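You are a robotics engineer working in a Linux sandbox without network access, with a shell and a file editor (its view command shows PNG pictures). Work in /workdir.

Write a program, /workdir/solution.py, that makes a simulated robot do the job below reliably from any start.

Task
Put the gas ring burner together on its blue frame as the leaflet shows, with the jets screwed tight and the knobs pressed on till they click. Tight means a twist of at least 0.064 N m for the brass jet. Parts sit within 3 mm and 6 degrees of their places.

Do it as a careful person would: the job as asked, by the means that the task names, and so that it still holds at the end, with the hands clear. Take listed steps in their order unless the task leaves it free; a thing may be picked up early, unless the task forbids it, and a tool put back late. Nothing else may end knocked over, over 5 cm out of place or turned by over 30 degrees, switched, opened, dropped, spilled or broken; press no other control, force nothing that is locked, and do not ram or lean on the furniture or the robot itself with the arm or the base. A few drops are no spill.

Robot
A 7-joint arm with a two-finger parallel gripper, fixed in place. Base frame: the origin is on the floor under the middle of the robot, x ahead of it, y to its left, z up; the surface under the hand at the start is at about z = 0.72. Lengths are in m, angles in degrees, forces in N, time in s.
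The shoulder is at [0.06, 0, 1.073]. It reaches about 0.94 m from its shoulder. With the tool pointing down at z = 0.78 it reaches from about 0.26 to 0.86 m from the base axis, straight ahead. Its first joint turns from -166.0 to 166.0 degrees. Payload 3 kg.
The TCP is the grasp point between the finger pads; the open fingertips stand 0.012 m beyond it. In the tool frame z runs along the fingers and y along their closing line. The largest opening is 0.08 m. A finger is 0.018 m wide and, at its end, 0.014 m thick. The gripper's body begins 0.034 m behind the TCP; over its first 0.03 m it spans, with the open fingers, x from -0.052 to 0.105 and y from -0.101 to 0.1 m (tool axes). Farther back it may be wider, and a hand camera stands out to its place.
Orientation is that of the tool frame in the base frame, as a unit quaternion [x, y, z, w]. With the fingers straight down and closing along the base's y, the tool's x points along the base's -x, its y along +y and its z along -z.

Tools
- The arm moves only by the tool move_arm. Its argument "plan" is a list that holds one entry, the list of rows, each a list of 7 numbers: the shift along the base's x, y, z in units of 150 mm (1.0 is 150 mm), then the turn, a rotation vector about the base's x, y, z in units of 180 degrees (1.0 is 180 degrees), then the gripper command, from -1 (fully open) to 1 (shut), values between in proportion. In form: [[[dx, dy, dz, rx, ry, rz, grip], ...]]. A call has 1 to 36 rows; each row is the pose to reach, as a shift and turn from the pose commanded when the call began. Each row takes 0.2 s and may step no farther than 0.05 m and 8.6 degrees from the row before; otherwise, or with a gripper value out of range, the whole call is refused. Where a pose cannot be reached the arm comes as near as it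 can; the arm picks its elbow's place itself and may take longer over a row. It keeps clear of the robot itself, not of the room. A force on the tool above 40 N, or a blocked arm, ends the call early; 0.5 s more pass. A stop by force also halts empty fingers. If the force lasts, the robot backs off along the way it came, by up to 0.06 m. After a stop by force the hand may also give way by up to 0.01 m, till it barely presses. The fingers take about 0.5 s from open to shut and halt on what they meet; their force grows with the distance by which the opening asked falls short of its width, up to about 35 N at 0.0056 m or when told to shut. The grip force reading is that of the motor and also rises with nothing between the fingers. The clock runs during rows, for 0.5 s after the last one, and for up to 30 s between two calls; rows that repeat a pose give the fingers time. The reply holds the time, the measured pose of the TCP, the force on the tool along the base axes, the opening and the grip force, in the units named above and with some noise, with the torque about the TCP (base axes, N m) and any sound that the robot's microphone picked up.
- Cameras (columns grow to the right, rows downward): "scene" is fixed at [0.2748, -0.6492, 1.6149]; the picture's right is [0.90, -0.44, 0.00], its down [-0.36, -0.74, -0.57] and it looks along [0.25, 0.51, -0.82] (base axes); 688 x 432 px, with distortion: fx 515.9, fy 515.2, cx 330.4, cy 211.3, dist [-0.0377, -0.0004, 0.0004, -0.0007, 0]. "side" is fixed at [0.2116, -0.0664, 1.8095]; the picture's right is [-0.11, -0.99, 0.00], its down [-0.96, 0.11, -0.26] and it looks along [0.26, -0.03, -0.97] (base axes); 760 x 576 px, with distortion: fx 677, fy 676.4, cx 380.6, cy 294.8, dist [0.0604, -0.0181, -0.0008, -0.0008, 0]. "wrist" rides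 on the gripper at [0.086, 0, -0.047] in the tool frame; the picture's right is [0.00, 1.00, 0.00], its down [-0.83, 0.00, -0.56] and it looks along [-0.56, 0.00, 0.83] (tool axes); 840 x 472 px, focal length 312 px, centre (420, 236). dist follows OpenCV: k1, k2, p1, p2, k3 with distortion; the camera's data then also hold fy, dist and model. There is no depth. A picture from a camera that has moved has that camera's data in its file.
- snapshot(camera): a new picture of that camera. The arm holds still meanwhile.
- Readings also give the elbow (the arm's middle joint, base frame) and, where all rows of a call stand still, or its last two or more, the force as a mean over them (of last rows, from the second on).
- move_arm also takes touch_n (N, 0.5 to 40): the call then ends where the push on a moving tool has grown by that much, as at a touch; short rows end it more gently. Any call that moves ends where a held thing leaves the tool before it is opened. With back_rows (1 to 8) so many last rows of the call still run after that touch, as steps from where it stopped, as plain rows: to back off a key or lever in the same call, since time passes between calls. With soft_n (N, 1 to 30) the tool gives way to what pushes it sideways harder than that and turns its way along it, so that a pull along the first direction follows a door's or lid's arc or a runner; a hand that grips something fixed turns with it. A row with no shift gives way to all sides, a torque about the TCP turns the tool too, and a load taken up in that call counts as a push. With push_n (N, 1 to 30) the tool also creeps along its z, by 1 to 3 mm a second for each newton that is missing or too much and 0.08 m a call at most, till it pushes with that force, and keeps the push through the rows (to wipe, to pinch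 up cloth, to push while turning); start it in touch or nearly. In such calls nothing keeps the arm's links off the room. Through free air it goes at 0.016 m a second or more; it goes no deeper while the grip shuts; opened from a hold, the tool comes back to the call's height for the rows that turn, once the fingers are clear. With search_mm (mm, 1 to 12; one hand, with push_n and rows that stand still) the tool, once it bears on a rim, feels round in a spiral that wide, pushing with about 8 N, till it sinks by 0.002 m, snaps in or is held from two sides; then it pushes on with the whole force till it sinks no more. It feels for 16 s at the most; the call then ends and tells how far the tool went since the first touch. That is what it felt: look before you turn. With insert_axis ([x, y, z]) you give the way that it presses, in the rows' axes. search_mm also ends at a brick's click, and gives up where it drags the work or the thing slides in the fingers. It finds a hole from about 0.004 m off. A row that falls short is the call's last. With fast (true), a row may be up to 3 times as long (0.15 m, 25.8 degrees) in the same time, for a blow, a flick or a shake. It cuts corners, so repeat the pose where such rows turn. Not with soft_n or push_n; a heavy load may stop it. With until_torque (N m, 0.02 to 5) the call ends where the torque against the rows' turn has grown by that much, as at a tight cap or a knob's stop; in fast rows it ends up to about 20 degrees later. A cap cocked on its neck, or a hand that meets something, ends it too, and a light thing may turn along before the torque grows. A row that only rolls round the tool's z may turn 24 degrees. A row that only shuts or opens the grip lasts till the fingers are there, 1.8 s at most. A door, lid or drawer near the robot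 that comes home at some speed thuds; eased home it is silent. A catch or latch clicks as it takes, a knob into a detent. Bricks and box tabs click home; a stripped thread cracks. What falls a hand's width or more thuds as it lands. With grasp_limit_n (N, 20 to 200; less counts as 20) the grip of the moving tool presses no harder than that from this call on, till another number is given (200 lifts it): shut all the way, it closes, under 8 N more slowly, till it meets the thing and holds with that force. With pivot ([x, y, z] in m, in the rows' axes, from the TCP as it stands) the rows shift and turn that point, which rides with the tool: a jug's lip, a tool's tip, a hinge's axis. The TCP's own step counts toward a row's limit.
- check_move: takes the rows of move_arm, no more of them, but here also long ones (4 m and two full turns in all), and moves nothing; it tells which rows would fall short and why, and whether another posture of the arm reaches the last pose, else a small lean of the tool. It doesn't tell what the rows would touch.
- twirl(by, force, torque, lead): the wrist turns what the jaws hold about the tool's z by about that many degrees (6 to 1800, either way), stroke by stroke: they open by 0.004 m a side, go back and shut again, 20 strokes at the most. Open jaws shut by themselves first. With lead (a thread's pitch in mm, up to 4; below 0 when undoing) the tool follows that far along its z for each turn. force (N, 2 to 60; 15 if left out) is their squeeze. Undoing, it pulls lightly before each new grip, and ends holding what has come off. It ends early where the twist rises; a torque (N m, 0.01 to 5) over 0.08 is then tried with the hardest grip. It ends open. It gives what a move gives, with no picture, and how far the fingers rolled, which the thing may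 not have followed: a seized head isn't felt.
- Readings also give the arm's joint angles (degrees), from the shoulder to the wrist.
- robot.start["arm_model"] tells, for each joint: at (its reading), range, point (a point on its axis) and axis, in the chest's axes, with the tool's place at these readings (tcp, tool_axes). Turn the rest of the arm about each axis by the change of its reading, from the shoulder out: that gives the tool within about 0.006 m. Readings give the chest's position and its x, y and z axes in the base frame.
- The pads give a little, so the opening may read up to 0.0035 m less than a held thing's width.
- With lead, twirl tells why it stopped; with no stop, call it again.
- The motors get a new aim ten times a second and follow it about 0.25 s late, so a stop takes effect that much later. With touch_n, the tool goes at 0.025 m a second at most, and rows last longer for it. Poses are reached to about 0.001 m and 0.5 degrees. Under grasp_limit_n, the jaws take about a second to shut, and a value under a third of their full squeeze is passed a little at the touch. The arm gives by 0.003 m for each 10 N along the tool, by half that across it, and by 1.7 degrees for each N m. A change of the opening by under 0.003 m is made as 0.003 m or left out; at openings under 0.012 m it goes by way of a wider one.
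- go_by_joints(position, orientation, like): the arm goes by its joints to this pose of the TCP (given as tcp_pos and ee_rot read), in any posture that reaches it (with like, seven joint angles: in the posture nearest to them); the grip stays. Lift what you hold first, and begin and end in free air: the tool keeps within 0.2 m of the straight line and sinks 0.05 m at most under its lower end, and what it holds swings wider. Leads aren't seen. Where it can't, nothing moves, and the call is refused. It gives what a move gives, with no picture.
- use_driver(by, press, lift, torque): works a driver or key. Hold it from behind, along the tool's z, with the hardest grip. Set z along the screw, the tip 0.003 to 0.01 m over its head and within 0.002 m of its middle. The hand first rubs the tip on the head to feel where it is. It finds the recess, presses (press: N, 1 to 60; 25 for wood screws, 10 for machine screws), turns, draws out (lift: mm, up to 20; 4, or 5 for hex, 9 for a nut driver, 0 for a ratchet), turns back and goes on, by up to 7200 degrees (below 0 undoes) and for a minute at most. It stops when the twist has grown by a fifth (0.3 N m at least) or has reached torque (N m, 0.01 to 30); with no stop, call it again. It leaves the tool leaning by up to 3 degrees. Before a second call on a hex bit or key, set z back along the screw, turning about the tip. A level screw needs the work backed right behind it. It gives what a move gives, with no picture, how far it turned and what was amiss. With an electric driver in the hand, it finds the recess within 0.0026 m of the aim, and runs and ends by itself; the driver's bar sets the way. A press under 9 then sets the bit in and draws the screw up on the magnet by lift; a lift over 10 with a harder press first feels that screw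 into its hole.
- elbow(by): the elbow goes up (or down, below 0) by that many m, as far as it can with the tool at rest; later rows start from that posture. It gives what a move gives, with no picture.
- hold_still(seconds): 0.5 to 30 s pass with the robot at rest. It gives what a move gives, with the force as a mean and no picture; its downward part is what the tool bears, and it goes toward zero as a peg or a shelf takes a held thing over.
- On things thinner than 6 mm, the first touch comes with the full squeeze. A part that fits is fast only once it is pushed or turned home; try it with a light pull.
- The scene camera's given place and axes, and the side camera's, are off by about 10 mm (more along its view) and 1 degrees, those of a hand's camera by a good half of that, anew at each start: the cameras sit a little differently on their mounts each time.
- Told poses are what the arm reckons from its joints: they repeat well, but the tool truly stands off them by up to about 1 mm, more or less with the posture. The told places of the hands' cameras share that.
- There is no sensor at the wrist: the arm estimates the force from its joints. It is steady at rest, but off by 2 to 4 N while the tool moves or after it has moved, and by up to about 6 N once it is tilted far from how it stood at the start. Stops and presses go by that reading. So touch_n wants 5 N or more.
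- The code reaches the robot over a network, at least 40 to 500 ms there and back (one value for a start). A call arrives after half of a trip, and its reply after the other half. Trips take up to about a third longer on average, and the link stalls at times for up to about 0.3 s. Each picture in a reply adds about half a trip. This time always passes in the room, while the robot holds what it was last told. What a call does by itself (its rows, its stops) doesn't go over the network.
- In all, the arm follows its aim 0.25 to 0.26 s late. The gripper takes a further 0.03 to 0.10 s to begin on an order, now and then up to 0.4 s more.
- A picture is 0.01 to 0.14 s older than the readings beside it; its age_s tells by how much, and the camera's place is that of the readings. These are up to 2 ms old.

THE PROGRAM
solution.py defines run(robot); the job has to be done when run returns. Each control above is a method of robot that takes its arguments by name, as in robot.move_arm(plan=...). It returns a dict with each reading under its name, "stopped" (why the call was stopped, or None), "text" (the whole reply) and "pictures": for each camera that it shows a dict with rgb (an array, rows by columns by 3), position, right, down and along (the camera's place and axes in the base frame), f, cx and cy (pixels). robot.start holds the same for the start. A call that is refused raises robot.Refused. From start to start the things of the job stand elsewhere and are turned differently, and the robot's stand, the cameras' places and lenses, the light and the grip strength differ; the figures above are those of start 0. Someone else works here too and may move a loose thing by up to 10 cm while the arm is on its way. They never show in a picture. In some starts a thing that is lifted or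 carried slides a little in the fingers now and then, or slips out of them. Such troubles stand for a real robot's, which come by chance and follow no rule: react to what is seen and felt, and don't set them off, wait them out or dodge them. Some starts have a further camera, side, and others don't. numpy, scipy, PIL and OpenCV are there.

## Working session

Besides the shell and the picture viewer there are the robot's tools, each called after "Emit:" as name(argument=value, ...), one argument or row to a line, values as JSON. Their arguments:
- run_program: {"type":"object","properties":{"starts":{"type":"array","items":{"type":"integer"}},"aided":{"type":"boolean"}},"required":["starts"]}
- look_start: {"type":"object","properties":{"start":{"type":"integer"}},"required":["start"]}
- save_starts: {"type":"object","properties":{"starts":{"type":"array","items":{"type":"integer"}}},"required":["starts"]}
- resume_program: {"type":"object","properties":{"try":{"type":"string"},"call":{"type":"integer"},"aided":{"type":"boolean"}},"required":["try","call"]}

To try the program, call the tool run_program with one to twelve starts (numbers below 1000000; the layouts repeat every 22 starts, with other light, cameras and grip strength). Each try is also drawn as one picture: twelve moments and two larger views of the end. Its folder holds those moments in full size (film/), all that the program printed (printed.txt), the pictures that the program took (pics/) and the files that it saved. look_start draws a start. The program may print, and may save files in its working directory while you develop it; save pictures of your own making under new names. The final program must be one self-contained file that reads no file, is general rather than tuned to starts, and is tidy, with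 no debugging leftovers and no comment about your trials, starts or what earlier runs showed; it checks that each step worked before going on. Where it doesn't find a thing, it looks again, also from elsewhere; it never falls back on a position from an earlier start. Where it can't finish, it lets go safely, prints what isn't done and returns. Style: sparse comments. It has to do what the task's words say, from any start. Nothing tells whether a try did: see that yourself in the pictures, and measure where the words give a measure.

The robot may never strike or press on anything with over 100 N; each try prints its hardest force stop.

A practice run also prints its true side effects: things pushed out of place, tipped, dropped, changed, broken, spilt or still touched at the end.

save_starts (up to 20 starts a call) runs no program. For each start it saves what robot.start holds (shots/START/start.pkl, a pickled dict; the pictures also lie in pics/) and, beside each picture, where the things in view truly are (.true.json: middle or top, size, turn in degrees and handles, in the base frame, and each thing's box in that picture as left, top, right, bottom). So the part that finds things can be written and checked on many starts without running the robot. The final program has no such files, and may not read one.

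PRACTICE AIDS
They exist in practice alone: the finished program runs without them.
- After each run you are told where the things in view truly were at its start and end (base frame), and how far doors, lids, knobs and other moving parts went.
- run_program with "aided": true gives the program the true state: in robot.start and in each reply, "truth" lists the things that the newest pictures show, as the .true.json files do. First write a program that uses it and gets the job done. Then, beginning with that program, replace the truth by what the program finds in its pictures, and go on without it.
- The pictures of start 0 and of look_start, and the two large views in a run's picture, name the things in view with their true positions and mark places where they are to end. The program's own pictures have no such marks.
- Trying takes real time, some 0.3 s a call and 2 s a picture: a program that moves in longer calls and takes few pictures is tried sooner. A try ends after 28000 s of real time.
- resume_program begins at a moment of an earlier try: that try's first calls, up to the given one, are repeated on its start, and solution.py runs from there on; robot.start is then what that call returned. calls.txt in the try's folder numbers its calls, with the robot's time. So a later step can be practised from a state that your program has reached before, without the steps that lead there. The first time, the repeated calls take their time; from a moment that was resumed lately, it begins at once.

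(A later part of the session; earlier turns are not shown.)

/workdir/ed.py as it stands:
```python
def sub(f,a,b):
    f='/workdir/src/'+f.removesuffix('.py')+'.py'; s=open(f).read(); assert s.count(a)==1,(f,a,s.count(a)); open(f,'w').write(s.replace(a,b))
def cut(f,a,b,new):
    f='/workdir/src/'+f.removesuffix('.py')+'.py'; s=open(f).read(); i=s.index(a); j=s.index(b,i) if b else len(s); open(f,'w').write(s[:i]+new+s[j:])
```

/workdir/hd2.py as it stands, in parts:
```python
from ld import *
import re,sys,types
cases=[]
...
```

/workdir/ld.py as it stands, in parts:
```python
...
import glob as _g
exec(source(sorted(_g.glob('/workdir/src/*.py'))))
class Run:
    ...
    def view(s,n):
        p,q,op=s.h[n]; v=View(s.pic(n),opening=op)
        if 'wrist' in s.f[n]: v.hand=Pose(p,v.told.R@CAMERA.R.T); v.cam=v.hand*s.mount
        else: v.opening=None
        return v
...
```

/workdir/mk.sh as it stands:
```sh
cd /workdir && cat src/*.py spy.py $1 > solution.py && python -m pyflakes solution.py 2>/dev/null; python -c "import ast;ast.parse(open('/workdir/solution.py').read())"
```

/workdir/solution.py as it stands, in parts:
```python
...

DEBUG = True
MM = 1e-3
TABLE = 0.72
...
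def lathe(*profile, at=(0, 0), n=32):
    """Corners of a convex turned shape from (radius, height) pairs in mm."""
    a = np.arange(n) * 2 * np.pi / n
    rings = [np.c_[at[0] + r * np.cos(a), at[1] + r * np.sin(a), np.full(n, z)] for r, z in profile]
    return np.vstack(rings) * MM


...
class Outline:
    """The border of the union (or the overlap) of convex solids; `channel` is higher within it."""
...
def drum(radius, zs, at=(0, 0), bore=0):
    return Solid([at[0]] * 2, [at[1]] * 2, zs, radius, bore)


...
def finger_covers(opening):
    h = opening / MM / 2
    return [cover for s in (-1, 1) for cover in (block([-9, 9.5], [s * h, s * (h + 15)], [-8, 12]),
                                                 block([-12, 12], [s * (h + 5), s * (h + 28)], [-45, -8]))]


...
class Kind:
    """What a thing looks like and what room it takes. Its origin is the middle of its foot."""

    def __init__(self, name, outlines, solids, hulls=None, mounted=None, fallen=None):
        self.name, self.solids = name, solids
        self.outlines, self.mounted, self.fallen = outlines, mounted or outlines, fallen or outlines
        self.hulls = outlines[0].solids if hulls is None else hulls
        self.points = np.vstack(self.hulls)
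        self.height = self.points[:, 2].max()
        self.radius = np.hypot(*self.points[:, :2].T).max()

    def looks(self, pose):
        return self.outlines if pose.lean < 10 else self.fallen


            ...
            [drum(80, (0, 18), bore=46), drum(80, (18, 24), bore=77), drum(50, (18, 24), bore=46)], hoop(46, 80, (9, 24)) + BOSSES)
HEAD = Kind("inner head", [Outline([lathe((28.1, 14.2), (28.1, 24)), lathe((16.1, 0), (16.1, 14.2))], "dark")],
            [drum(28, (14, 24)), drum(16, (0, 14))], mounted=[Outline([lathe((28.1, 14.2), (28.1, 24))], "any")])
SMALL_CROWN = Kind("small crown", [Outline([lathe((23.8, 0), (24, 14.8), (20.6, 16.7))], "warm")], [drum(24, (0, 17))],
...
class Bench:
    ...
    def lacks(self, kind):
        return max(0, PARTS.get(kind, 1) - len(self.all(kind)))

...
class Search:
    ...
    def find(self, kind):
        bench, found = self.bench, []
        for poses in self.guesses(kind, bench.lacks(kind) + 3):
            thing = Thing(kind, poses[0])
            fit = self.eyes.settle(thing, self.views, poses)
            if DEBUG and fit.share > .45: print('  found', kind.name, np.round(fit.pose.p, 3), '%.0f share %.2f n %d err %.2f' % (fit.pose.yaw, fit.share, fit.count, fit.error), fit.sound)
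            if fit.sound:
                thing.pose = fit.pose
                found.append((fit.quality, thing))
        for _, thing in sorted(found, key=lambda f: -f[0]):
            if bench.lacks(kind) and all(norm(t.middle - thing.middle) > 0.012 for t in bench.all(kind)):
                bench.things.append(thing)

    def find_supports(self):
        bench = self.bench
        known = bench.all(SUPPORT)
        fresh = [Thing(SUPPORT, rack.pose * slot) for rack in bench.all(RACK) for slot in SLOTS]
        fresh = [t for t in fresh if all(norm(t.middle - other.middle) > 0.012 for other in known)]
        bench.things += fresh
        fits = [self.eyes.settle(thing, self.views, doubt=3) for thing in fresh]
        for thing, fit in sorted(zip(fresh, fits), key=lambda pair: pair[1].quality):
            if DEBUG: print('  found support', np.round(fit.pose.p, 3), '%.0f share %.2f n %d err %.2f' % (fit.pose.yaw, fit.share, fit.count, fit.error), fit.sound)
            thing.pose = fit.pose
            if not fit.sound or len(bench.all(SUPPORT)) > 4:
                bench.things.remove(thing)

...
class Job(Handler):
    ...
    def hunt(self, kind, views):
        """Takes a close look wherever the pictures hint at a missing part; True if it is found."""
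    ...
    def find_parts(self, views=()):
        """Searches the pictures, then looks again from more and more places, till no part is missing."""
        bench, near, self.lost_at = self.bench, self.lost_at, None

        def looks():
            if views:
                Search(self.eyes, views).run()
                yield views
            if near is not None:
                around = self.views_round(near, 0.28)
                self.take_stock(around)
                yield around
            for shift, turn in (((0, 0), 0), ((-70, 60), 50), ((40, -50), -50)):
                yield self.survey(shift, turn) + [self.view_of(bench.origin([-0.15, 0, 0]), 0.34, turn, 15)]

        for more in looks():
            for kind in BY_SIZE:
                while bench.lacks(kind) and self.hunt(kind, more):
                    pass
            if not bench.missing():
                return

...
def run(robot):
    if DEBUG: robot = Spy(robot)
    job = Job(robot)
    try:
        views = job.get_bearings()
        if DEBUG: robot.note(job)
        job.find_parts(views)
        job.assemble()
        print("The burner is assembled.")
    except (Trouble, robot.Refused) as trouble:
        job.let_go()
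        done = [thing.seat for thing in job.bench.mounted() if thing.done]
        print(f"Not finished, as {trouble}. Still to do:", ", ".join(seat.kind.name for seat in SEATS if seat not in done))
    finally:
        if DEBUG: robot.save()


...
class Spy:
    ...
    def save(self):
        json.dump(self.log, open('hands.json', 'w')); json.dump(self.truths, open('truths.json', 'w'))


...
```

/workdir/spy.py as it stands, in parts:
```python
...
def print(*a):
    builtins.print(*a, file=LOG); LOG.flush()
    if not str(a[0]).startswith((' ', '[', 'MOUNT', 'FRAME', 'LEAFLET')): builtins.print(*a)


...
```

```bash
cd /workdir; sed -i 's/^import re,sys,types/import re,sys,types,glob as _g/' hd2.py; OMP_NUM_THREADS=1 python hd2.py | cut -c1-150 | head -84
```

```text
021_start14 333 TRUE [-1.1 -0.1 -0.6]
   now   3 [-0.3 -0.1 -0.4] 0.50/0.52 [ 0.2 -0.6 -0.1] 0.54/0.50 [-0.2 -0.2 -0.1] 0.68/0.52 [-0.9  0.8  0.4] 0.72/0.38
   any   0 [-0.2 -0.1 -0.4] 0.89/0.50 [ 0.1 -0.4 -0.1] 0.93/0.48 [ 0.1 -0.5 -0.1] 0.92/0.47 [-0.5  0.4  0.8] 0.87/0.39
   rim   0 [-0.3 -0.1 -1. ] 0.74/0.57 [-0.2 -0.2 -1.2] 0.73/0.55 [-0.3 -0.1 -1.4] 0.70/0.55 [-0.3 -0.1 -1.3] 0.72/0.52
   rim2  0 [-0.2 -0.1 -0.9] 0.75/0.62 [-0.1 -0.2 -1.1] 0.74/0.61 [-0.1 -0.2 -1.2] 0.72/0.59 [-0.1 -0.2 -1.2] 0.72/0.58
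   rim3  0 [-0.3 -0.3 -0.3] 0.65/0.58 [ 0.3 -0.7 -0. ] 0.73/0.61 [ 0.5 -0.9  0.1] 0.68/0.49 [  1.4   4.  -10.6] 0.39/0.66
021_start18 292 TRUE [ 0.8  0.4 -0.4]
   now   3 [ 0.5 -0.1 -0.8] 0.38/0.59 [ 0.6 -0.5 -2.9] 0.48/0.52 [ 1.9 -2.1 -4.2] 0.43/0.53 [-0.6  2.5  3. ] 0.53/0.43
   any   0 [0.7 0.1 0.1] 0.98/0.38 [ 0.3  0.6 -0.5] 0.99/0.30 [ 0.3  0.5 -0.4] 0.98/0.27 [-0.7  2.5  3.1] 0.77/0.42
   rim   1 [ 0.7  0.1 -0. ] 0.61/0.55 [-0.7  2.3 -0. ] 0.80/0.54 [-1.1  2.5 -0.2] 0.80/0.53 [-0.9  2.4 -0.1] 0.82/0.55
   rim2  1 [ 0.7  0.1 -0.1] 0.62/0.55 [-0.8  2.3  0.1] 0.81/0.54 [-1.1  2.5 -0.1] 0.79/0.51 [-1.   2.5 -0. ] 0.81/0.54
   rim3  0 [0.7 0.1 0.1] 0.72/0.46 [ 0.4  0.3 -0.1] 0.71/0.40 [ 0.5  0.3 -0.1] 0.71/0.39 [-0.9  2.8  2.6] 0.60/0.48
021_start19 317 TRUE [-0.9  0.1  0.1]
   now   1 [ 0.2  0.  -0. ] 0.37/0.34 [-0.4  1.   1. ] 0.69/0.40 [ 1.6 -2.  -3.7] 0.57/0.46 [-1.   2.1  3.2] 0.63/0.51
   any   0 [ 0.2  0.  -0.1] 0.88/0.30 [ 0.1  0.1 -0.3] 0.88/0.29 [ 1.5 -2.  -3.6] 0.77/0.40 [-1.   2.1  3.2] 0.72/0.50
   rim   0 [ 0.2 -0.  -0.3] 0.67/0.48 [ 0.1  0.1 -0.6] 0.70/0.49 [ 1.3 -1.7 -3.9] 0.54/0.53 [ 0.1  0.2 -0.7] 0.69/0.48
   rim2  0 [ 0.2 -0.  -0.3] 0.65/0.49 [ 0.1  0.1 -0.7] 0.68/0.52 [ 1.3 -1.7 -3.7] 0.56/0.50 [ 0.   0.2 -0.8] 0.68/0.51
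   rim3  0 [ 0.2 -0.  -0.1] 0.75/0.45 [ 0.3 -0.1 -0. ] 0.75/0.43 [ 2.4 -3.  -2.2] 0.56/0.51 [-0.4  2.1 -4.2] 0.41/0.68
021_start23 311 TRUE [-0.1  0.5  0.5]
   now   0 [-0.4  0.1  0.6] 0.63/0.45 [ 0.4 -1.4 -1.1] 0.47/0.45 [ 2.9 -3.6  1.2] 0.53/0.56 [-1.1  1.   3.1] 0.51/0.43
   any   0 [-0.5  0.1  0.7] 0.84/0.35 [ 0.2 -1.  -0.9] 0.55/0.49 [ 1.3 -2.  -0.4] 0.68/0.54 [-1.2  1.1  2.9] 0.68/0.52
   rim   0 [-0.5 -0.2 -0.9] 0.75/0.55 [-0.1 -0.6 -1.2] 0.77/0.50 [ 0.9 -2.  -3. ] 0.61/0.54 [-1.3  1.   0.5] 0.85/0.47
   rim2  3 [-0.4 -0.2 -0.8] 0.72/0.60 [ 0.1 -0.7 -1. ] 0.76/0.56 [ 0.8 -2.  -3. ] 0.56/0.55 [-1.3  1.   0.5] 0.87/0.46
   rim3  0 [-0.5 -0.2 -0.8] 0.65/0.60 [ 0.2 -0.9 -0.8] 0.59/0.68 [ 1.3 -2.  -0.3] 0.52/0.56 [ 1.8  3.8 -9.1] 0.49/0.57
021_start24 255 TRUE [ 1.3 -0.5  0.3]
   now   0 [-0.   0.1  0.9] 0.72/0.45 [ 0.9 -1.7 -3.2] 0.65/0.47 [ 1.4 -2.2 -2.9] 0.65/0.43 [-0.6  0.7  0.6] 0.75/0.33
   any   0 [-0.1 -0.2 -0.6] 0.91/0.43 [ 0.3 -0.6 -0.3] 0.91/0.33 [ 1.4 -2.2 -2.9] 0.72/0.42 [-0.4  0.5  0.8] 0.83/0.33
   rim   0 [-0.1 -0.2 -0.9] 0.66/0.56 [ 0.2 -0.4 -0.9] 0.70/0.55 [ 1.  -1.7 -3.7] 0.57/0.57 [ 0.1 -0.3 -1.2] 0.72/0.56
   rim2  0 [-0.1 -0.2 -0.9] 0.64/0.57 [ 0.2 -0.4 -0.9] 0.68/0.56 [ 0.9 -1.7 -3.7] 0.57/0.55 [-1.2  1.5 -0.2] 0.80/0.52
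   rim3  0 [-0.2 -0.3 -0.6] 0.73/0.46 [ 1.4 -2.4 -2.3] 0.56/0.50 [ 2.  -2.9 -2. ] 0.56/0.45 [ 0.1  2.5 -6.5] 0.33/0.58
021_start7 318 TRUE [-0.7  1.  -0.4]
   now   0 [ 0.4 -0.1 -0.1] 0.68/0.52 [ 0.7 -0.3  0.3] 0.71/0.40 [ 1.1 -0.6  0.7] 0.72/0.35 [ 0.9 -0.4  0.5] 0.72/0.36
   any   0 [ 0.5 -0.1 -0.1] 0.95/0.50 [ 0.6 -0.2  0.1] 0.97/0.45 [ 0.9 -0.5  0.5] 0.96/0.42 [ 0.8 -0.3  0.3] 0.97/0.43
   rim   0 [ 0.3 -0.  -0.8] 0.57/0.63 [ 0.2  0.1 -1.4] 0.65/0.63 [ 0.7 -0.7 -2.7] 0.60/0.61 [-0.8  1.5  0.3] 0.72/0.51
   rim2  3 [ 0.6 -0.  -0.6] 0.60/0.66 [ 0.5 -0.  -1.2] 0.67/0.74 [ 1.  -0.3 -1. ] 0.62/0.63 [-0.9  1.5  0.2] 0.74/0.47
   rim3  0 [ 0.5 -0.2  0. ] 0.59/0.44 [ 0.7 -0.3  0.2] 0.61/0.41 [ 0.9 -0.4  0.3] 0.61/0.41 [-0.9  1.5  0. ] 0.58/0.54
021_start9 349 TRUE [ 0.2  0.5 -0.8]
   now   0 [-0.1  0.1  0.9] 0.60/0.51 [-0.6  0.7  0.6] 0.68/0.41 [ 1.1 -2.1 -3.1] 0.54/0.45 [-0.8  1.   0.3] 0.72/0.47
   any   0 [-0.2 -0.1 -0.5] 0.97/0.34 [-0.  -0.3 -0.4] 0.98/0.28 [ 1.  -2.  -3.2] 0.79/0.45 [-0.5  0.4  0.5] 0.85/0.51
   rim   0 [-0.1 -0.1 -0.8] 0.65/0.58 [-0.2 -0.  -1.4] 0.73/0.60 [-0.2  0.  -1.5] 0.73/0.57 [-0.2  0.  -1.5] 0.72/0.57
   rim2  0 [-0.1 -0.1 -0.8] 0.64/0.54 [-0.2 -0.1 -1.4] 0.73/0.58 [-0.2 -0.  -1.4] 0.74/0.56 [-0.2 -0.  -1.4] 0.74/0.56
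   rim3  0 [-0.2 -0.2 -0.3] 0.70/0.48 [ 0.1 -0.5 -0. ] 0.69/0.39 [ 0.1 -0.5 -0. ] 0.69/0.39 [-0.8  0.9  1. ] 0.74/0.57
022_start18 297 TRUE [ 1.3 -0.  -0.1]
   now   0 [ 0.3 -0.  -0.3] 0.40/0.45 [ 0.4 -0.6 -2.3] 0.42/0.55 [ 1.8 -1.9 -1. ] 0.41/0.49 [-0.6  2.2  4. ] 0.48/0.56
   any   0 [0.4 0.2 0.8] 0.99/0.46 [-0.2  0.8  0.2] 0.98/0.24 [ 0.7 -0.7 -2.6] 0.77/0.44 [-0.2  0.8  0.1] 0.98/0.24
   rim   0 [0.3 0.1 0.3] 0.65/0.66 [-0.3  0.9 -0.6] 0.71/0.60 [ 0.3 -0.3 -3.1] 0.62/0.59 [-0.4  1.  -0.8] 0.71/0.60
   rim2  0 [0.3 0.1 0.3] 0.64/0.63 [-0.3  0.9 -0.6] 0.72/0.59 [ 0.3 -0.3 -3.1] 0.62/0.58 [-0.4  1.  -0.7] 0.72/0.57
   rim3  0 [0.3 0.2 0.7] 0.77/0.54 [ 1.  -1.3 -1.5] 0.57/0.56 [ 1.4 -1.7 -1.3] 0.56/0.54 [-0.1  0.6  0.4] 0.72/0.39
022_start18 303 TRUE [ 1.1  0.8 -3.1]
   now   3 [-0.3 -0.  -0.2] 0.27/0.57 [-0.1 -2.3  0.5] 0.31/0.58 [ 2.7 -0.8 -5.1] 0.47/0.47 [-0.6  4.6  2. ] 0.61/0.48
   any   3 [-0.1 -0.  -0.2] 0.33/0.52 [ 0.3 -0.4 -0.3] 0.35/0.61 [ 2.4 -0.4 -5.7] 0.75/0.46 [-0.6  4.7  2. ] 0.83/0.35
   rim   3 [-0.  -0.  -0.3] 0.20/0.57 [ 1.8  0.2 -6.2] 0.58/0.61 [ 3.2 -1.6 -7.5] 0.58/0.60 [-1.4  6.   0.6] 0.82/0.54
   rim2  3 [ 0.  -0.  -0.3] 0.20/0.56 [ 1.8  0.2 -6.2] 0.59/0.62 [ 3.2 -1.6 -7.5] 0.59/0.61 [-1.4  5.9  0.7] 0.83/0.56
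   rim3  3 [ 2.4  0.1 -0.9] 0.45/0.58 [ 1.5 -0.3 -4.8] 0.45/0.51 [ 4.4 -3.  -3.5] 0.41/0.56 [-1.   5.2  1.9] 0.76/0.52
022_start18 367 TRUE [ 0.2  0.8 -0. ]
   now   3 [ 0.5 -0.1 -0.8] 0.36/0.69 [ 0.8 -0.7 -3.3] 0.43/0.56 [ 1.4 -1.3 -2.9] 0.44/0.48 [-0.9  2.2 -0.2] 0.67/0.49
   any   0 [0.7 0.1 0. ] 0.99/0.33 [ 0.4  0.4 -0.4] 0.98/0.27 [ 1.5 -1.4 -3. ] 0.78/0.43 [ 0.4  0.4 -0.4] 0.98/0.27
   rim   0 [ 0.7  0.  -0.2] 0.69/0.58 [ 0.3  0.5 -1.1] 0.74/0.59 [ 1.1 -0.9 -3.6] 0.60/0.50 [ 0.3  0.6 -1.2] 0.74/0.58
   rim2  0 [ 0.7  0.1 -0.3] 0.73/0.59 [ 0.3  0.5 -1.1] 0.75/0.57 [ 1.1 -0.9 -3.6] 0.60/0.50 [ 0.3  0.6 -1.1] 0.74/0.56
   rim3  0 [0.7 0.1 0. ] 0.76/0.47 [ 0.5  0.2 -0.1] 0.75/0.45 [ 2.3 -2.3 -1.7] 0.57/0.51 [ 0.6  0.2 -0.1] 0.75/0.45
022_start33 269 TRUE [ 0.  -0.1  1. ]
   now   0 [ 0.3 -0.  -0.3] 0.55/0.42 [ 0.3  0.  -0.4] 0.55/0.43 [ 1.2 -0.8  0.5] 0.59/0.51 [-0.4  0.9  0.5] 0.68/0.37
   any   0 [ 0.4 -0.1 -0.3] 0.86/0.48 [ 0.6 -0.3 -0. ] 0.89/0.45 [ 0.9 -0.5  0.2] 0.90/0.43 [ 0.7 -0.4  0.1] 0.90/0.46
   rim   0 [ 0.3 -0.1 -0.8] 0.67/0.61 [ 0.3 -0.  -1.3] 0.66/0.50 [ 0.4 -0.2 -1.6] 0.63/0.54 [ 0.3 -0.  -1.4] 0.66/0.50
   rim2  0 [ 0.4 -0.1 -0.7] 0.66/0.65 [ 0.4 -0.1 -1.2] 0.63/0.52 [ 0.5 -0.1 -1.3] 0.63/0.54 [ 0.4 -0.1 -1.3] 0.64/0.53
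   rim3  0 [ 0.4 -0.2 -0.1] 0.62/0.47 [ 0.7 -0.5  0.1] 0.66/0.49 [ 0.9 -0.5  0.2] 0.67/0.49 [ 0.8 -0.5  0.1] 0.66/0.49
022_start34 307 TRUE [ 0.  -0.4 -0.1]
   now   0 [0.1 0.  0.2] 0.43/0.37 [ 0.4 -0.6 -1.7] 0.55/0.43 [ 1.3 -2.  -3.4] 0.57/0.48 [-0.9  1.9  3. ] 0.67/0.48
   any   0 [ 0.1 -0.1 -0.5] 0.96/0.27 [ 0.2 -0.1 -0.5] 0.96/0.25 [ 1.3 -2.  -3.4] 0.75/0.44 [-0.9  1.9  3. ] 0.76/0.42
   rim   0 [ 0.1 -0.1 -0.7] 0.68/0.50 [ 0.1  0.  -1.1] 0.76/0.55 [ 0.1  0.1 -1.2] 0.76/0.54 [ 0.   0.1 -1.2] 0.76/0.54
   rim2  0 [ 0.2 -0.1 -0.7] 0.70/0.50 [ 0.1  0.  -1.1] 0.75/0.52 [ 0.1  0.  -1.1] 0.76/0.53 [ 0.   0.1 -1.2] 0.77/0.54
   rim3  0 [ 0.1 -0.2 -0.3] 0.74/0.45 [ 0.3 -0.3 -0.2] 0.76/0.46 [ 1.6 -2.1 -3. ] 0.52/0.57 [ 0.3 -0.3 -0.2] 0.76/0.46
022_start35 270 TRUE [-1.3  0.3  0.1]
   now   0 [0.6 0.1 0.4] 0.57/0.49 [ 0.7 -0.2 -0.2] 0.57/0.49 [ 1.6 -0.9  0.7] 0.61/0.41 [-1.2  2.1  1.8] 0.65/0.50
   any   0 [ 0.6 -0.1 -0.4] 0.87/0.52 [ 0.9 -0.3 -0.2] 0.89/0.46 [ 1.3 -0.7  0.3] 0.89/0.43 [-0.9  1.8  2. ] 0.73/0.58
   rim   0 [ 0.5 -0.  -0.9] 0.67/0.62 [ 0.3  0.1 -1.4] 0.70/0.62 [ 0.4  0.  -1.3] 0.68/0.58 [-0.5  1.3  0.3] 0.75/0.51
   rim2  0 [ 0.7 -0.1 -0.8] 0.66/0.60 [ 0.7 -0.1 -1.1] 0.74/0.67 [ 1.2 -0.3 -1. ] 0.71/0.64 [-0.6  1.4  0.3] 0.77/0.49
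   rim3  0 [ 0.7 -0.1 -0.6] 0.60/0.61 [ 0.7 -0.1 -0.7] 0.63/0.63 [ 1.2 -0.6 -0. ] 0.59/0.52 [-0.9  3.8 -1.9] 0.46/0.49
022_start37 316 TRUE [-0.6 -0.2 -0.1]
   now   0 [-0.2 -0.1 -0.3] 0.58/0.45 [ 0.2 -0.4  0. ] 0.59/0.44 [ 0.7 -0.8  0.4] 0.59/0.41 [-1.5  1.8  2.2] 0.52/0.50
   any   0 [-0.1 -0.1 -0.3] 0.88/0.50 [ 0.1 -0.4 -0. ] 0.90/0.47 [ 0.1 -0.4  0. ] 0.89/0.46 [-1.2  1.6  2.5] 0.61/0.42
   rim   0 [-0.1  0.  -0.8] 0.62/0.63 [-0.3  0.  -1.4] 0.61/0.52 [-0.  -0.4 -2.2] 0.64/0.53 [-1.3  1.5  0.1] 0.74/0.45
   rim2  3 [ 0.1 -0.  -0.7] 0.62/0.60 [-0.1 -0.  -1.2] 0.63/0.63 [-0.1 -0.4 -2.3] 0.62/0.54 [-1.4  1.6  0.1] 0.76/0.44
   rim3  0 [-0.1 -0.2 -0.2] 0.58/0.44 [ 0.1 -0.4 -0. ] 0.60/0.43 [ 0.2 -0.4 -0. ] 0.60/0.43 [  0.7   4.8 -11.3] 0.35/0.63
```

```bash
cd /workdir; cat > hd3.py <<'EOF'
import glob,re,collections,numpy as np
S=collections.defaultdict(list)
for d in sorted(glob.glob('/workdir/runs/02[12]_*')):
    k=None
    for l in open(d+'/log.txt'):
        if l.startswith('['): k=l.split('] ')[1].strip()
        m=re.search(r'^  held (.*) pic (\d+) TRUE \[(.*?)\] tilt (\d+)/(\d+)',l)
        if m:
            f=re.findall(r'\[(.*?)\] ([\d.]+)/([\d.inf]+)',m[1])
            q=[float(b)-.4*min(2,float(c))-p for (a,b,c),p in zip(f,(0,.12,.25,.2,.25))]
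            i=int(np.argmax(q)); t=np.array(m[3].split(),float)
            S[k].append((float(f[i][1]),i,t,np.array(f[i][0].split(),float),d[-12:],m[2],m[4],m[5]))
for k,v in S.items():
    s=np.array([x[0] for x in v]); print(k,len(v),'share pct',np.percentile(s,[0,10,50,90]).round(2),'choice',collections.Counter(x[1] for x in v))
    for x in v:
        if abs(x[2][2])>2 or x[1]>0 or x[0]<.6:
            if k!='inner head': print('    ',x)
EOF
python hd3.py | sed 's/array//g' | cut -c1-170
```

```text
jet 128 share pct [0.2  0.84 1.   1.  ] choice Counter({1: 64, 0: 61, 2: 3})
     (1.0, 1, ([-0.2,  0.1,  1.2]), ([-0.1, -4. ,  0. ]), '/021_start14', '27', '22', '22')
     (0.96, 1, ([-1.4, -0.7, -0.4]), ([ 0.3, -0.7,  0.3]), '/021_start14', '39', '0', '0')
     (0.2, 1, ([2.4, 0.7, 0. ]), ([-0., -5., -0.]), '/021_start14', '86', '90', '89')
     (1.0, 1, ([-0.3, -0.4,  0.3]), ([ 0.1, -3.5,  0.2]), '/021_start14', '100', '17', '17')
     (0.92, 1, ([-0.8, -0.6, -0.3]), ([ 0.2, -0.5,  0.2]), '/021_start14', '112', '0', '0')
     (1.0, 1, ([-1.1, -0.4, -0.3]), ([-0.2, -0.8, -0.4]), '/021_start14', '178', '1', '0')
     (1.0, 1, ([-1. , -0.3, -0.1]), ([ 0.3, -0.6,  0.4]), '/021_start14', '214', '1', '0')
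     (1.0, 1, ([-0.6,  0.4, -0.7]), ([ 0.1, -1.8,  0.1]), '/021_start18', '82', '17', '17')
     (0.37, 0, ([-2.8,  0.2,  0.2]), ([0.6, 0.1, 0. ]), '/021_start18', '164', '89', '89')
     (0.42, 0, ([-1.5,  0. , -0.6]), ([0.2, 0. , 0. ]), '/021_start19', '51', '20', '17')
     (0.97, 1, ([-0.9, -0.1, -2.2]), ([0.1, 2.4, 0.3]), '/021_start19', '63', '0', '0')
     (1.0, 1, ([ 0.4, -0. ,  0.5]), ([-0.2, -2.6, -0.1]), '/021_start19', '106', '17', '17')
     (0.53, 1, ([-1.6,  1.2, -2. ]), ([0. , 2.1, 0.1]), '/021_start19', '188', '92', '89')
     (1.0, 1, ([-0.7, -0.4,  0.5]), ([ 0.2, -2.8, -0.2]), '/021_start19', '201', '17', '17')
     (1.0, 1, ([0.1, 0.6, 0.2]), ([ 0.3, -2.4, -0. ]), '/021_start23', '101', '25', '25')
     (1.0, 1, ([-0.5,  0.3,  0.8]), ([ 0.2, -0.7, -0.1]), '/021_start23', '181', '90', '90')
     (1.0, 1, ([-0.1,  0.3,  1.3]), ([-0.2, -3.6,  0.1]), '/021_start23', '194', '17', '17')
     (1.0, 1, ([ 0.4, -0.1,  1. ]), ([-0.1, -2.7, -0.1]), '/021_start24', '30', '17', '17')
     (1.0, 1, ([ 0.6,  0.1, -0.8]), ([-0.1, -2.1, -0. ]), '/021_start24', '84', '17', '17')
     (1.0, 1, ([ 1.5,  0.3, -0.5]), ([-0.3, -2.1, -0.1]), '/021_start24', '138', '17', '17')
     (1.0, 1, ([-0.6,  0.8,  1.3]), ([ 0.1, -3.1,  0.1]), 's/021_start7', '28', '22', '22')
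     (0.93, 1, ([-0.7,  0.7, -0.8]), ([ 0.4, -0.6,  0.2]), 's/021_start7', '40', '0', '0')
     (1.0, 1, ([-0.4,  0.1, -0.5]), ([ 0.6, -0.7, -0.6]), 's/021_start7', '82', '90', '90')
     (1.0, 1, ([-0.6,  0.2,  2.1]), ([ 0.4, -4.1,  0.1]), 's/021_start7', '97', '17', '17')
     (0.86, 1, ([0.3, 0.5, 0.5]), ([ 0.2, -0.7,  0.1]), 's/021_start7', '109', '1', '0')
     (1.0, 1, ([0.4, 0.7, 0.6]), ([-0.3, -3.6,  0.1]), 's/021_start7', '175', '17', '17')
     (0.95, 1, ([-0.6,  0.7, -0.4]), ([ 0. , -0.5,  0.1]), 's/021_start7', '187', '0', '0')
     (1.0, 1, ([-0. , -0.2, -0.4]), ([ 0.1, -0.7,  0. ]), 's/021_start9', '39', '0', '0')
     (1.0, 1, ([-1.2, -0.4,  0.3]), ([ 0.4, -1. ,  1.2]), 's/021_start9', '82', '89', '89')
     (0.92, 1, ([-0.2,  0.2, -0.3]), ([ 0.4, -1. ,  0.8]), 's/021_start9', '174', '0', '0')
     (0.93, 1, ([-0.5, -0.1,  0.5]), ([ 0.6, -1.4, -0.3]), 's/021_start9', '186', '1', '0')
     (1.0, 2, ([-0.6, -1.2, -0. ]), ([ 1.2, -1.3, -4.3]), 's/021_start9', '201', '90', '90')
     (1.0, 2, ([-0.6, -0. ,  0.5]), ([ 2.1, -1.6, -1.7]), 's/021_start9', '215', '90', '90')
     (1.0, 1, ([0.6, 0.3, 0.5]), ([-0.2, -3.5, -0. ]), 's/021_start9', '229', '17', '17')
     (1.0, 1, ([ 0.1,  0.4, -0. ]), ([ 0.2, -2.4,  0.1]), '/022_start18', '86', '17', '17')
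     (0.48, 1, ([-2.2, -0.2,  0.4]), ([ 0. ,  0.9, -0.1]), '/022_start18', '168', '89', '89')
     (1.0, 1, ([0. , 1. , 0.5]), ([ 0. , -2.1, -0. ]), '/022_start18', '180', '17', '17')
     (1.0, 1, ([-0.3, -0.2,  0.7]), ([ 0.3, -2.7,  0. ]), '/022_start33', '33', '17', '17')
     (1.0, 1, ([-0.4, -0.4, -0.1]), ([ 0.3, -2.3, -0. ]), '/022_start33', '87', '17', '17')
     (1.0, 1, ([0.6, 0.4, 0.2]), ([ 0.4, -0.7, -0.3]), '/022_start33', '141', '90', '90')
     (1.0, 1, ([-0.6, -0.7,  0. ]), ([ 0.3, -0.5,  0.4]), '/022_start34', '43', '90', '90')
     (1.0, 1, ([-0. , -0.4,  0.1]), ([-0.1, -2.3, -0.1]), '/022_start34', '55', '17', '17')
     (1.0, 1, ([-0.1, -0.8,  0.3]), ([-0. , -2.3,  0. ]), '/022_start34', '111', '22', '22')
     (1.0, 1, ([-0.3, -0.3, -0.1]), ([-0.1, -2.4, -0.1]), '/022_start34', '191', '22', '22')
     (0.91, 1, ([-0.2, -0.6,  0.1]), ([ 0.2, -0.6, -0.3]), '/022_start35', '86', '90', '90')
     (0.97, 1, ([-1.1, -1.1,  0.9]), ([ 0.3, -3.3, -0. ]), '/022_start35', '154', '16', '17')
     (0.95, 1, ([ 0. , -0.1,  0.3]), ([ 0.2, -0.7, -0.5]), '/022_start37', '33', '90', '90')
     (1.0, 1, ([-0.9,  0. , -0.1]), ([ 0.4, -0.8, -0.9]), '/022_start37', '100', '90', '90')
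     (1.0, 1, ([-0.5,  0.1,  0.8]), ([ 0. , -2.8,  0.2]), '/022_start37', '112', '17', '17')
     (1.0, 1, ([-0.7, -0.7,  0.9]), ([ 0.1, -2.7, -0. ]), '/022_start37', '192', '22', '22')
     (1.0, 1, ([-0.5,  0. , -0.2]), ([ 0.1, -2. ,  0.1]), '/022_start38', '105', '17', '17')
     (1.0, 1, ([-0.1, -0.5, -0. ]), ([ 0.1, -2.1, -0. ]), '/022_start38', '196', '23', '22')
     (0.94, 1, ([-0. , -0.1,  0.4]), ([ 0.3, -2.9, -0.3]), '/022_start39', '31', '22', '22')
     (1.0, 1, ([ 0.1,  0.2, -2.5]), ([0.1, 2. , 0.1]), '/022_start39', '43', '0', '0')
     (0.94, 1, ([-0.4,  0.2,  0.5]), ([ 0.3, -2.5, -0.1]), '/022_start39', '86', '22', '22')
     (1.0, 1, ([-0.4, -0.3, -1. ]), ([0.1, 0.9, 0.2]), '/022_start39', '98', '1', '0')
     (1.0, 1, ([-0.1, -0.3,  0.3]), ([ 0.4, -0.7, -0.4]), '/022_start39', '168', '90', '90')
     (1.0, 1, ([-0.3, -0.3, -0.5]), ([ 0.2, -0.5,  0.1]), '/022_start39', '193', '0', '0')
     (1.0, 1, ([-0.1,  0.3,  0.2]), ([ 0.1, -0.6,  0.1]), '/022_start40', '43', '0', '0')
     (1.0, 1, ([-0.9, -0.2,  1. ]), ([ 0.3, -3.9, -0.4]), '/022_start40', '85', '17', '17')
     (1.0, 2, ([-0.7, -0.1, -0.1]), ([ 2. , -1.4,  0.2]), '/022_start40', '97', '0', '0')
     (0.45, 0, ([-2.2, -0.3,  0.1]), ([ 0.1, -0. , -0. ]), '/022_start40', '166', '89', '89')
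     (0.95, 1, ([ 0.3, -0.1,  0.2]), ([-0. , -2.5,  0.1]), '/022_start40', '178', '17', '17')
     (1.0, 1, ([-0.6, -0.4, -0.1]), ([ 0.4, -0.6,  0.3]), '/022_start40', '190', '0', '0')
     (1.0, 1, ([-0.5,  0.4,  0.2]), ([ 0. , -2.5, -0. ]), '/022_start42', '55', '22', '22')
     (1.0, 1, ([-0.1, -0.2,  1.1]), ([-0. , -2.6,  0. ]), '/022_start42', '189', '17', '17')
     (1.0, 1, ([-0.3, -0.1, -0.6]), ([ 0.3, -1.7,  0. ]), '/022_start43', '43', '22', '22')
     (1.0, 1, ([-0.4, -0.3, -0.8]), ([ 0.4, -1.6,  0.1]), '/022_start43', '98', '21', '22')
     (0.96, 1, ([-0.4,  0.1, -0.6]), ([ 0.1, -0.3, -0.1]), '/022_start43', '152', '90', '90')
     (1.0, 1, ([-0.3,  0.4, -0.9]), ([ 0.3, -2. ,  0.1]), '/022_start43', '165', '22', '22')
air sleeve 54 share pct [0.74 0.81 0.94 0.97] choice Counter({0: 52, 1: 2})
     (0.74, 1, ([ 0. , -0.1,  1.3]), ([ 0.1, -1.6,  0.1]), 's/021_start7', '271', '0', '0')
     (0.97, 1, ([ 0.3,  0.6, -1.1]), ([-0.2,  0.6,  0.3]), '/022_start43', '219', '0', '0')
outer ring 18 share pct [0.81 0.84 0.89 0.92] choice Counter({0: 15, 1: 3})
     (0.85, 1, ([ 0.9,  1.1, -5. ]), ([-0.1,  4.4,  0. ]), '/022_start18', '283', '0', '0')
     (0.86, 1, ([-0.5, -0.5, -4.1]), ([ 0. ,  3.3, -0.1]), '/022_start37', '302', '1', '0')
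     (0.82, 1, ([ 0.3,  0.6, -4.2]), ([-0.2,  3.6,  0.2]), '/022_start42', '291', '0', '0')
inner head 21 share pct [0.38 0.51 0.63 0.71] choice Counter({0: 13, 3: 4, 1: 4})
small crown 16 share pct [0.73 0.74 0.96 1.  ] choice Counter({1: 15, 0: 1})
     (0.99, 1, ([-1.4,  0.4,  0.3]), ([ 0.3, -1.6,  1.2]), '/021_start14', '347', '0', '0')
     (1.0, 1, ([0.6, 0.3, 0.4]), ([ 0. , -1.2,  0.1]), '/021_start19', '331', '0', '0')
     (1.0, 1, ([0.3, 0.5, 0.3]), ([ 0.5, -1.1,  0.4]), '/021_start23', '325', '1', '0')
     (0.99, 1, ([ 0.6, -0.1,  0.7]), ([ 0.5, -1.1,  0.4]), '/021_start24', '269', '0', '0')
     (0.73, 1, ([-1.5,  0.9, -0.1]), ([-0.3, -1. ,  0.7]), 's/021_start7', '332', '0', '0')
     (0.95, 1, ([-0.7,  0.6,  0.6]), ([ 0.2, -1.1,  0.7]), 's/021_start9', '363', '1', '0')
     (1.0, 1, ([-0.1, -0.2,  0.5]), ([ 0.3, -1. ,  0.7]), '/022_start33', '283', '0', '0')
     (0.73, 1, ([-1. , -0.6, -0.3]), ([ 0.7, -0.7,  0.7]), '/022_start34', '321', '0', '0')
     (0.89, 1, ([-1.5,  0.1,  0.1]), ([ 0.6, -1.2,  0.5]), '/022_start35', '284', '1', '0')
     (0.96, 1, ([-1.3, -0.2, -0.5]), ([ 0.6, -1.2,  0.9]), '/022_start37', '330', '0', '0')
     (0.95, 1, ([-0.7,  0.2, -0.1]), ([ 1. , -0.9,  0.7]), '/022_start38', '328', '1', '0')
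     (0.96, 1, ([-0.2,  0.2,  0.2]), ([ 0.7, -1.1,  0.8]), '/022_start39', '365', '0', '0')
     (0.8, 1, ([-0.6,  0. ,  0.2]), ([ 0.1, -0.9,  0.1]), '/022_start40', '311', '0', '0')
     (0.99, 1, ([-0.7, -0.3,  0.3]), ([ 0.5, -1. , -0.2]), '/022_start42', '340', '0', '0')
     (0.76, 1, ([-0.6,  0.1, -0.9]), ([ 0.6, -0.6,  0.6]), '/022_start43', '297', '0', '0')
large crown 16 share pct [0.65 0.76 0.8  0.9 ] choice Counter({0: 14, 1: 1, 3: 1})
     (0.92, 1, ([ 0.4, -0.9, -0.4]), ([-0.3, -0.6, -0.1]), '/022_start34', '335', '0', '0')
     (0.81, 3, ([-1.1,  1.6, -7. ]), ([-0.2,  3.2,  0.5]), '/022_start37', '344', '3', '0')
pan support 64 share pct [0.5  0.78 0.87 0.91] choice Counter({0: 54, 1: 10})
     (0.89, 1, ([-0.5,  0.8, -1. ]), ([ 0.2, -0.7, -0.4]), '/021_start14', '375', '0', '0')
     (0.84, 1, ([-0.8, -0.2, -1. ]), ([ 0.2, -0.4, -0.3]), '/021_start14', '389', '0', '0')
     (0.88, 1, ([ 0.6,  0.5, -0.3]), ([ 0.2, -0.8, -0.1]), '/021_start14', '403', '1', '0')
     (0.87, 1, ([ 0.6, -0.4, -0.3]), ([ 0.1, -1. , -0.1]), '/021_start14', '417', '0', '0')
     (0.78, 1, ([1.3, 0.6, 0.6]), ([-0.2, -1.4,  1.1]), '/021_start23', '367', '1', '0')
     (0.89, 1, ([0.2, 0.2, 0.3]), ([ 0.2, -0.6, -0. ]), '/021_start23', '395', '0', '0')
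     (0.91, 1, ([0.6, 0.5, 0.2]), ([ 0.4, -0.7, -0. ]), 's/021_start9', '391', '1', '0')
     (0.93, 1, ([-0. , -0. , -0.5]), ([ 0.7, -0.9,  0.5]), 's/021_start9', '419', '0', '0')
     (0.92, 1, ([ 0.2,  0.4, -0. ]), ([ 0.6, -0.8,  0.3]), 's/021_start9', '433', '1', '0')
     (0.59, 0, ([-0.7, -0.1, -0.8]), ([0.2, 0. , 0.1]), '/022_start35', '355', '0', '0')
     (0.9, 1, ([-0.1,  0.6,  0.2]), ([ 0.1, -0.3, -0.5]), '/022_start37', '386', '1', '0')
     (0.5, 0, ([-0. , -0.5, -0.1]), ([-0.1, -0. ,  0. ]), '/022_start37', '400', '0', '0')
knob 32 share pct [0.35 0.62 0.74 0.81] choice Counter({0: 31, 1: 1})
     (0.35, 0, ([-1.1,  0.2,  1. ]), ([-0.7, -0.1,  0. ]), 's/021_start7', '424', '0', '0')
     (0.49, 0, ([-1.5,  0.8, -0.3]), ([-0.5, -0. ,  0. ]), 's/021_start7', '440', '0', '0')
     (0.53, 0, ([-1. , -0.4, -0.9]), ([-0.7, -0.1,  0. ]), '/022_start35', '369', '0', '0')
     (0.62, 1, ([-1.8,  0.5, -0.9]), ([ 0. , -0.6,  0.4]), '/022_start35', '384', '0', '0')
```

```bash
cd /workdir; cat > e4.py <<'EOF'
from ed import *
sub('d_shapes','''hulls=None, mounted=None, fallen=None):
        self.name, self.solids = name, solids
''','''hulls=None, mounted=None, fallen=None, held=None):
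        self.name, self.solids, self.held = name, solids, held
''')
sub('d_shapes','''HEAD = Kind("inner head", [Outline([lathe((28.1, 14.2), (28.1, 24)), lathe((16.1, 0), (16.1, 14.2))], "dark")],
            [drum(28, (14, 24)), drum(16, (0, 14))], mounted=[Outline([lathe((28.1, 14.2), (28.1, 24))], "any")])''',
'''HEAD_HULLS = [lathe((28.1, 14.2), (28.1, 24)), lathe((16.1, 0), (16.1, 14.2))]
HEAD = Kind("inner head", [Outline(HEAD_HULLS, "dark")], [drum(28, (14, 24)), drum(16, (0, 14))],
            mounted=[Outline(HEAD_HULLS[:1], "any")], held=[Outline(HEAD_HULLS, "any")])''')
sub('f_eyes','''        bench = self.bench
        outlines, covers = bench.held.kind.looks(view.hand * bench.in_hand), finger_covers(view.opening)
''','''        bench, kind = self.bench, self.bench.held.kind
        outlines, covers = kind.held or kind.looks(view.hand * bench.in_hand), finger_covers(view.opening)
''')
sub('j_job','''                while bench.lacks(kind) and self.hunt(kind, more):
                    pass
''','''                for _ in range(5):
                    if not (bench.lacks(kind) and self.hunt(kind, more)):
                        break
''')
EOF
python e4.py
cat > fin.py <<'EOF'
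import glob,re
src=''.join(open(f).read() for f in sorted(glob.glob('/workdir/src/*.py')))
src=src.replace('DEBUG = True\n','').replace('    finally:\n        if DEBUG: robot.save()\n','')
src=''.join(l for l in src.splitlines(True) if not l.lstrip().startswith('if DEBUG'))
open('/workdir/solution.py','w').write(src)
assert 'DEBUG' not in src and 'Spy' not in src and 'versus' not in src and 'open(' not in src
compile(src,'s','exec')
ls=src.splitlines(); print(len(ls),'lines;',sum(len(l)>120 for l in ls),'over 120;',sum(len(l)>130 for l in ls),'over 130')
EOF
python fin.py; python -m pyflakes solution.py; python -m pycodestyle --version; python -m black --version; awk 'length>120{print NR": "length}' solution.py | tr '\n' ' '
```

```text
2143 lines; 52 over 120; 14 over 130
149: 127 231: 134 243: 130 357: 123 475: 125 532: 125 534: 124 535: 131 542: 126 544: 133 552: 126 560: 127 562: 123 568: 122 569: 127 693: 127 803: 132 808: 129 814: 126 861: 133 912: 123 998: 129 1013: 123 1050: 134 1094: 124 1105: 131 1114: 121 1138: 137 1144: 124 1156: 122 1186: 128 1218: 121 1307: 131 1309: 124 1323: 131 1391: 121 1402: 128 1445: 122 1455: 126 1458: 129 1477: 132 1612: 130 1623: 150 1643: 128 1797: 121 1804: 134 1824: 122 1900: 124 1946: 123 2002: 121 2032: 131 2143: 123 
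python3.13: No module named pyflakes
python3.13: No module named pycodestyle
python3.13: No module named black
```

```bash
cd /workdir; grep -nE '^.{121,}$' src/*.py | grep -v 'if DEBUG' | sed 's/^src\///'; cat > unused.py <<'EOF'
import ast,collections,builtins
src=open('/workdir/solution.py').read(); t=ast.parse(src)
loads=collections.Counter(n.id for n in ast.walk(t) if isinstance(n,ast.Name) and isinstance(n.ctx,ast.Load))
attrs=collections.Counter(n.attr for n in ast.walk(t) if isinstance(n,ast.Attribute) and isinstance(n.ctx,ast.Load))
stores={n.id for n in ast.walk(t) if isinstance(n,ast.Name) and isinstance(n.ctx,ast.Store)}|{a.arg for a in ast.walk(t) if isinstance(a,ast.arg)}
defs={n.name for n in ast.walk(t) if isinstance(n,(ast.FunctionDef,ast.ClassDef))}
imps={(a.asname or a.name) for n in ast.walk(t) if isinstance(n,(ast.Import,ast.ImportFrom)) for a in n.names}
print('unused defs',[d for d in defs|imps if not loads[d] and not attrs[d] and not d.startswith('__')])
print('unused names',[d for d in stores if not loads[d]])
print('unused attrs',{n.attr for n in ast.walk(t) if isinstance(n,ast.Attribute) and isinstance(n.ctx,ast.Store) and not attrs[n.attr]})
print('undefined',[d for d in loads if d not in stores|defs|imps and not hasattr(builtins,d) and d!='trouble'])
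for f in ast.walk(t):
    if isinstance(f,ast.FunctionDef):
        l={n.id for n in ast.walk(f) if isinstance(n,ast.Name) and isinstance(n.ctx,ast.Load)}
        s={n.id for n in ast.walk(f) if isinstance(n,ast.Name) and isinstance(n.ctx,ast.Store)}|{a.arg for a in f.args.args}
        u=s-l-{'_','self'}
        if u: print('local',f.name,u)
EOF
python unused.py
```

```text
b_arm.py:46:            excess = q - np.clip(q, [-360, -360, 0, 0, 0, -360, self.low[6] + 3], [360, 360, 0, 360, 0, 360, self.high[6] - 3])
b_arm.py:128:    """Poses from a to b on an arc round the shoulder. The lean changes apart from the spin, which keeps the wrist from winding up."""
b_arm.py:140:                 rot(rz(sweep * t) @ (lean_a + (lean_b - lean_a) * t)) @ rz(spin * t) @ plumb_a) for t in np.arange(1, n + 1) / n]
c_fit.py:114:    profiles = [view.sample(view.channel(name), across) for name in (("light", "warm") if channel == "any" else [channel])]
d_shapes.py:37:CAMERA = Pose([0.0857, 0, -0.0479], Rotation.from_matrix([[0, -0.827, -0.5622], [1, 0, 0], [0, -0.5622, 0.827]]).as_matrix())
d_shapes.py:94:              [drum(12.5, (0, 36))], [lathe((12.5, 0), (12.5, 36))], fallen=[Outline([lathe((12.5, 0), (12.5, 36))], "any")])
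d_shapes.py:96:                           Outline([lathe((46, 9), n=64), lathe((46, 24), n=64)], "light", overlap=True, hidden_by=BOSSES)],
d_shapes.py:97:            [drum(80, (0, 18), bore=46), drum(80, (18, 24), bore=77), drum(50, (18, 24), bore=46)], hoop(46, 80, (9, 24)) + BOSSES)
d_shapes.py:104:                                   Outline([lathe((51.2, 0), n=64), lathe((51.1, 13.4), n=64), lathe((54, 17), n=64)], "cool",
d_shapes.py:106:                   [drum(76.5, (0, 17), bore=51)], hoop(51, 76.5, (0, 17)), [Outline([lathe((76.7, 13), (71.8, 17), n=64)], "warm")])
d_shapes.py:114:SUPPORT = Kind("pan support", support_outlines(0), [Solid((-10, 10), (-4, 4), (0, 80)), Solid((-46, -10), (-4, 4), (65, 80))],
d_shapes.py:122:             + [Outline([lathe((8.6, 22), (8.6, 26.5), (7.6, 28), at=at), lathe((2.8, 28), (2.8, 35), (2.1, 36), at=at, n=16)],
d_shapes.py:124:             + [Outline([lathe((9, 30.8), (9, 34.1), at=at), lathe((3.5, 34), (3.5, 45), (2.8, 46), at=at, n=16)], "brass")
d_shapes.py:130:             [lathe((102, 0), (102, 22)), block([-150, -109], [-60, 60], [0, 32]), block([-110, -80], [-45, 45], [0, 20]),
d_shapes.py:131:              block([-136, -122], [-93, -60], [8, 24])] + SOCKET_WALLS + [lathe((5, 32), (5, 47), at=at, n=8) for at in STEMS])
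e_bench.py:53:        return [t for t in self.things if t.kind in PARTS and t.seat is None and t is not self.held and kind in (None, t.kind)]
e_bench.py:163:        cost = way + 8 * np.maximum(0, 0.08 - free) + 6 * np.maximum(0, 0.14 - headroom) + 8 * np.maximum(0, abs(out - 0.52) - 0.08)
e_bench.py:168:            if len(found) < most and free[k] > 0.025 and 0.38 < out[k] < 0.72 and all(norm(spots[k] - s) > 0.035 for s in found):
e_bench.py:174:        return any(t.foot[2] > thing.foot[2] + 0.01 and solid.distance(thing.pose.inv()(t.pose(t.kind.points))).min() < 3 * MM
e_bench.py:221:        for height, out, (here, turned) in itertools.product((0.16, 0.25), (0.55, 0.45), itertools.product((start, goal), repeat=2)):
f2_maps.py:35:            cv2.fillConvexPoly(mask, cv2.convexHull(np.clip(view.project(solid), -9999, 9999).round().astype(np.int32)), 1)
f3_search.py:28:                return chart.mean(layer, lambda x, y: (abs(c * x + s * y) < 38 + grown) & (abs(c * y - s * x) < 83 + grown), 110)
f3_search.py:43:            for at, _ in chart.peaks(chart.contrast(self.lay(name, height), inner, outer, 8), 0.12, 1.5 * outer + 5, most):
f4_hunt.py:5:FITTINGS = {"brass": [lathe((10, 22), (10, 37), at=at, n=8) for at in STUDS] + [lathe((10, 30), (10, 47), at=at, n=8) for at in STEMS]
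f4_hunt.py:49:        return sum(view.sample(sign, np.clip(view.project(points), -9, 9999)) for view, sign in zip(self.views, self.signs))
f4_hunt.py:60:        scores = np.array([cv2.filter2D(self.votes(chart.points + h * MM * UP), -1, ball / ball.sum()) - h / 200 for h in heights])
f4_hunt.py:69:            labels = cv2.connectedComponents(cv2.morphologyEx((sign > 0.3).astype(np.uint8), cv2.MORPH_OPEN, disc(1)))[1]
f4_hunt.py:93:        R = np.array([rz(random.uniform(0, 360)) @ level[k % 4] if k < 0.6 * n else Rotation.from_quat(random.normal(size=4)).as_matrix()
f4_hunt.py:99:            R2 = R @ Rotation.from_rotvec(np.eye(3)[random.integers(3, size=n)] * angles[:, None], degrees=True).as_matrix()
f4_hunt.py:111:            if len(found) < most and all(norm((pose.R - f.R)[:, axes]) > 0.7 or norm(pose.p - f.p) > 0.03 for f in found):
f4_hunt.py:142:        thing.pose, thing.tumbled = end_for_end(kind, best.pose) if kind is SLEEVE and best.pose.lean > 100 else best.pose, True
f_eyes.py:30:        dark = np.vstack([block([9], [h + 2, h + 5, h + 8], [-4, 0, 4, 8]), block([-6, 0, 6], [h + 3, h + 6.5], [-6.3])])
f_eyes.py:120:        fit = max((self.measure(thing, views, guess, (0.7, 0.7, 1.5 + proud / 2, 0, 0, 15 * jet), (7, 4, 3, 2), thing.kind.mounted)
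f_eyes.py:123:        return fit.share > 0.5 and fit.count >= 12 and norm(fit.x[:2]) < 3.2 * MM and abs(fit.x[2]) < (2.5 + proud / 2) * MM
f_eyes.py:137:        fit = Fit(scene, [0, 0, sunk * MM, 0, 0, 0], [across * MM, 0.2 * MM, along * MM, turn / 5, turn, 0.5], (14, 9, 6, 4, 2, 2))
f_eyes.py:207:        """The pose of a knob or small crown, end for end if need be: only the holes in one end tell which is its top."""
f_eyes.py:218:        face = view.sample(np.log(view.rgb[..., 0] + 0.03), view.project(pose(np.stack([x, y, 0 * x + top * kind.height], -1))))
g_grasps.py:40:    return [Grasp(hand, width, width + play, cost + extra) for hand, cost in hands for play, extra in ((14, 0), (7, 0.2))]
g_grasps.py:50:        return both_gaps([(pinch((-3, 0, 70), tool(yaw, tilt), 11), abs(tilt) / 10) for yaw in (0, 180) for tilt in LEANS], 8)
g_grasps.py:53:    return both_gaps([(waist_pinch(kind, tool(yaw, tilt)), abs(tilt) / 10) for yaw in AROUND for tilt in LEANS], WAISTS[kind][0])
g_grasps.py:72:                for across, along in on_pads if from_above(R) and abs(slope - roll) < (35 if thing.kind is SUPPORT else 10) else ():
h_survey.py:46:            arm.take(arm.robot.go_by_joints(position=home.p.tolist(), orientation=Rotation.from_matrix(home.R).as_quat().tolist(),
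h_survey.py:57:            if hand.p[2] > max(bench.floor, bench.top + 0.06) and bench.access(hand, 0.08, rise=0.05) > 0.012 and bench.route(hand, opening, k >= 40):
h_survey.py:77:                fits = [eyes.measure(frame, views, Pose(middle, rz(a)), (8, 8, 0, 0, 0, 10), (16, 10, 6, 3), FRAME.outlines[:1])
i_handle.py:130:        """For each grasp, places to leave a part: upright where that can be done, else where it can be stood up next."""
i_handle.py:137:                righting[side] = [g for g in handling_grasps(Thing(kind, pose))[::2] if any(c < 6 for c, _ in leaving_tilts(kind, g))]
i_handle.py:157:        plans = (self.bench.plan(thing, grasps(thing), goals) for grasps in (handling_grasps, tight_grasps, swept_grasps))
j_job.py:41:            if seat.kind is thing.kind and norm(off.p[:2]) < 2.5 * MM and abs(off.p[2]) < 0.6 * seat.entry and off.lean < 8:
j_job.py:87:            pairs = [(seat, thing) for seat in seats for thing in things if not on_top and self.mounting_plan(thing, seat)]
j_job.py:147:            room, wider = (min(rooms[a % 360] for a in range(yaw - angle - more, yaw + more + 1, 5)) for more in (5, 20))
j_job.py:179:        hands = [Pose(knob.pose([0, 0, KNOB.height + 0.012]), tool(self.bearing(knob.middle) + turn)) for turn in (0, 45, -45, 90)]
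j_job.py:293:        print(f"Not finished, as {trouble}. Still to do:", ", ".join(seat.kind.name for seat in SEATS if seat not in done))
unused defs []
unused names ['_']
unused attrs {'force', 'cov'}
undefined []
local set_down {'arm'}
```

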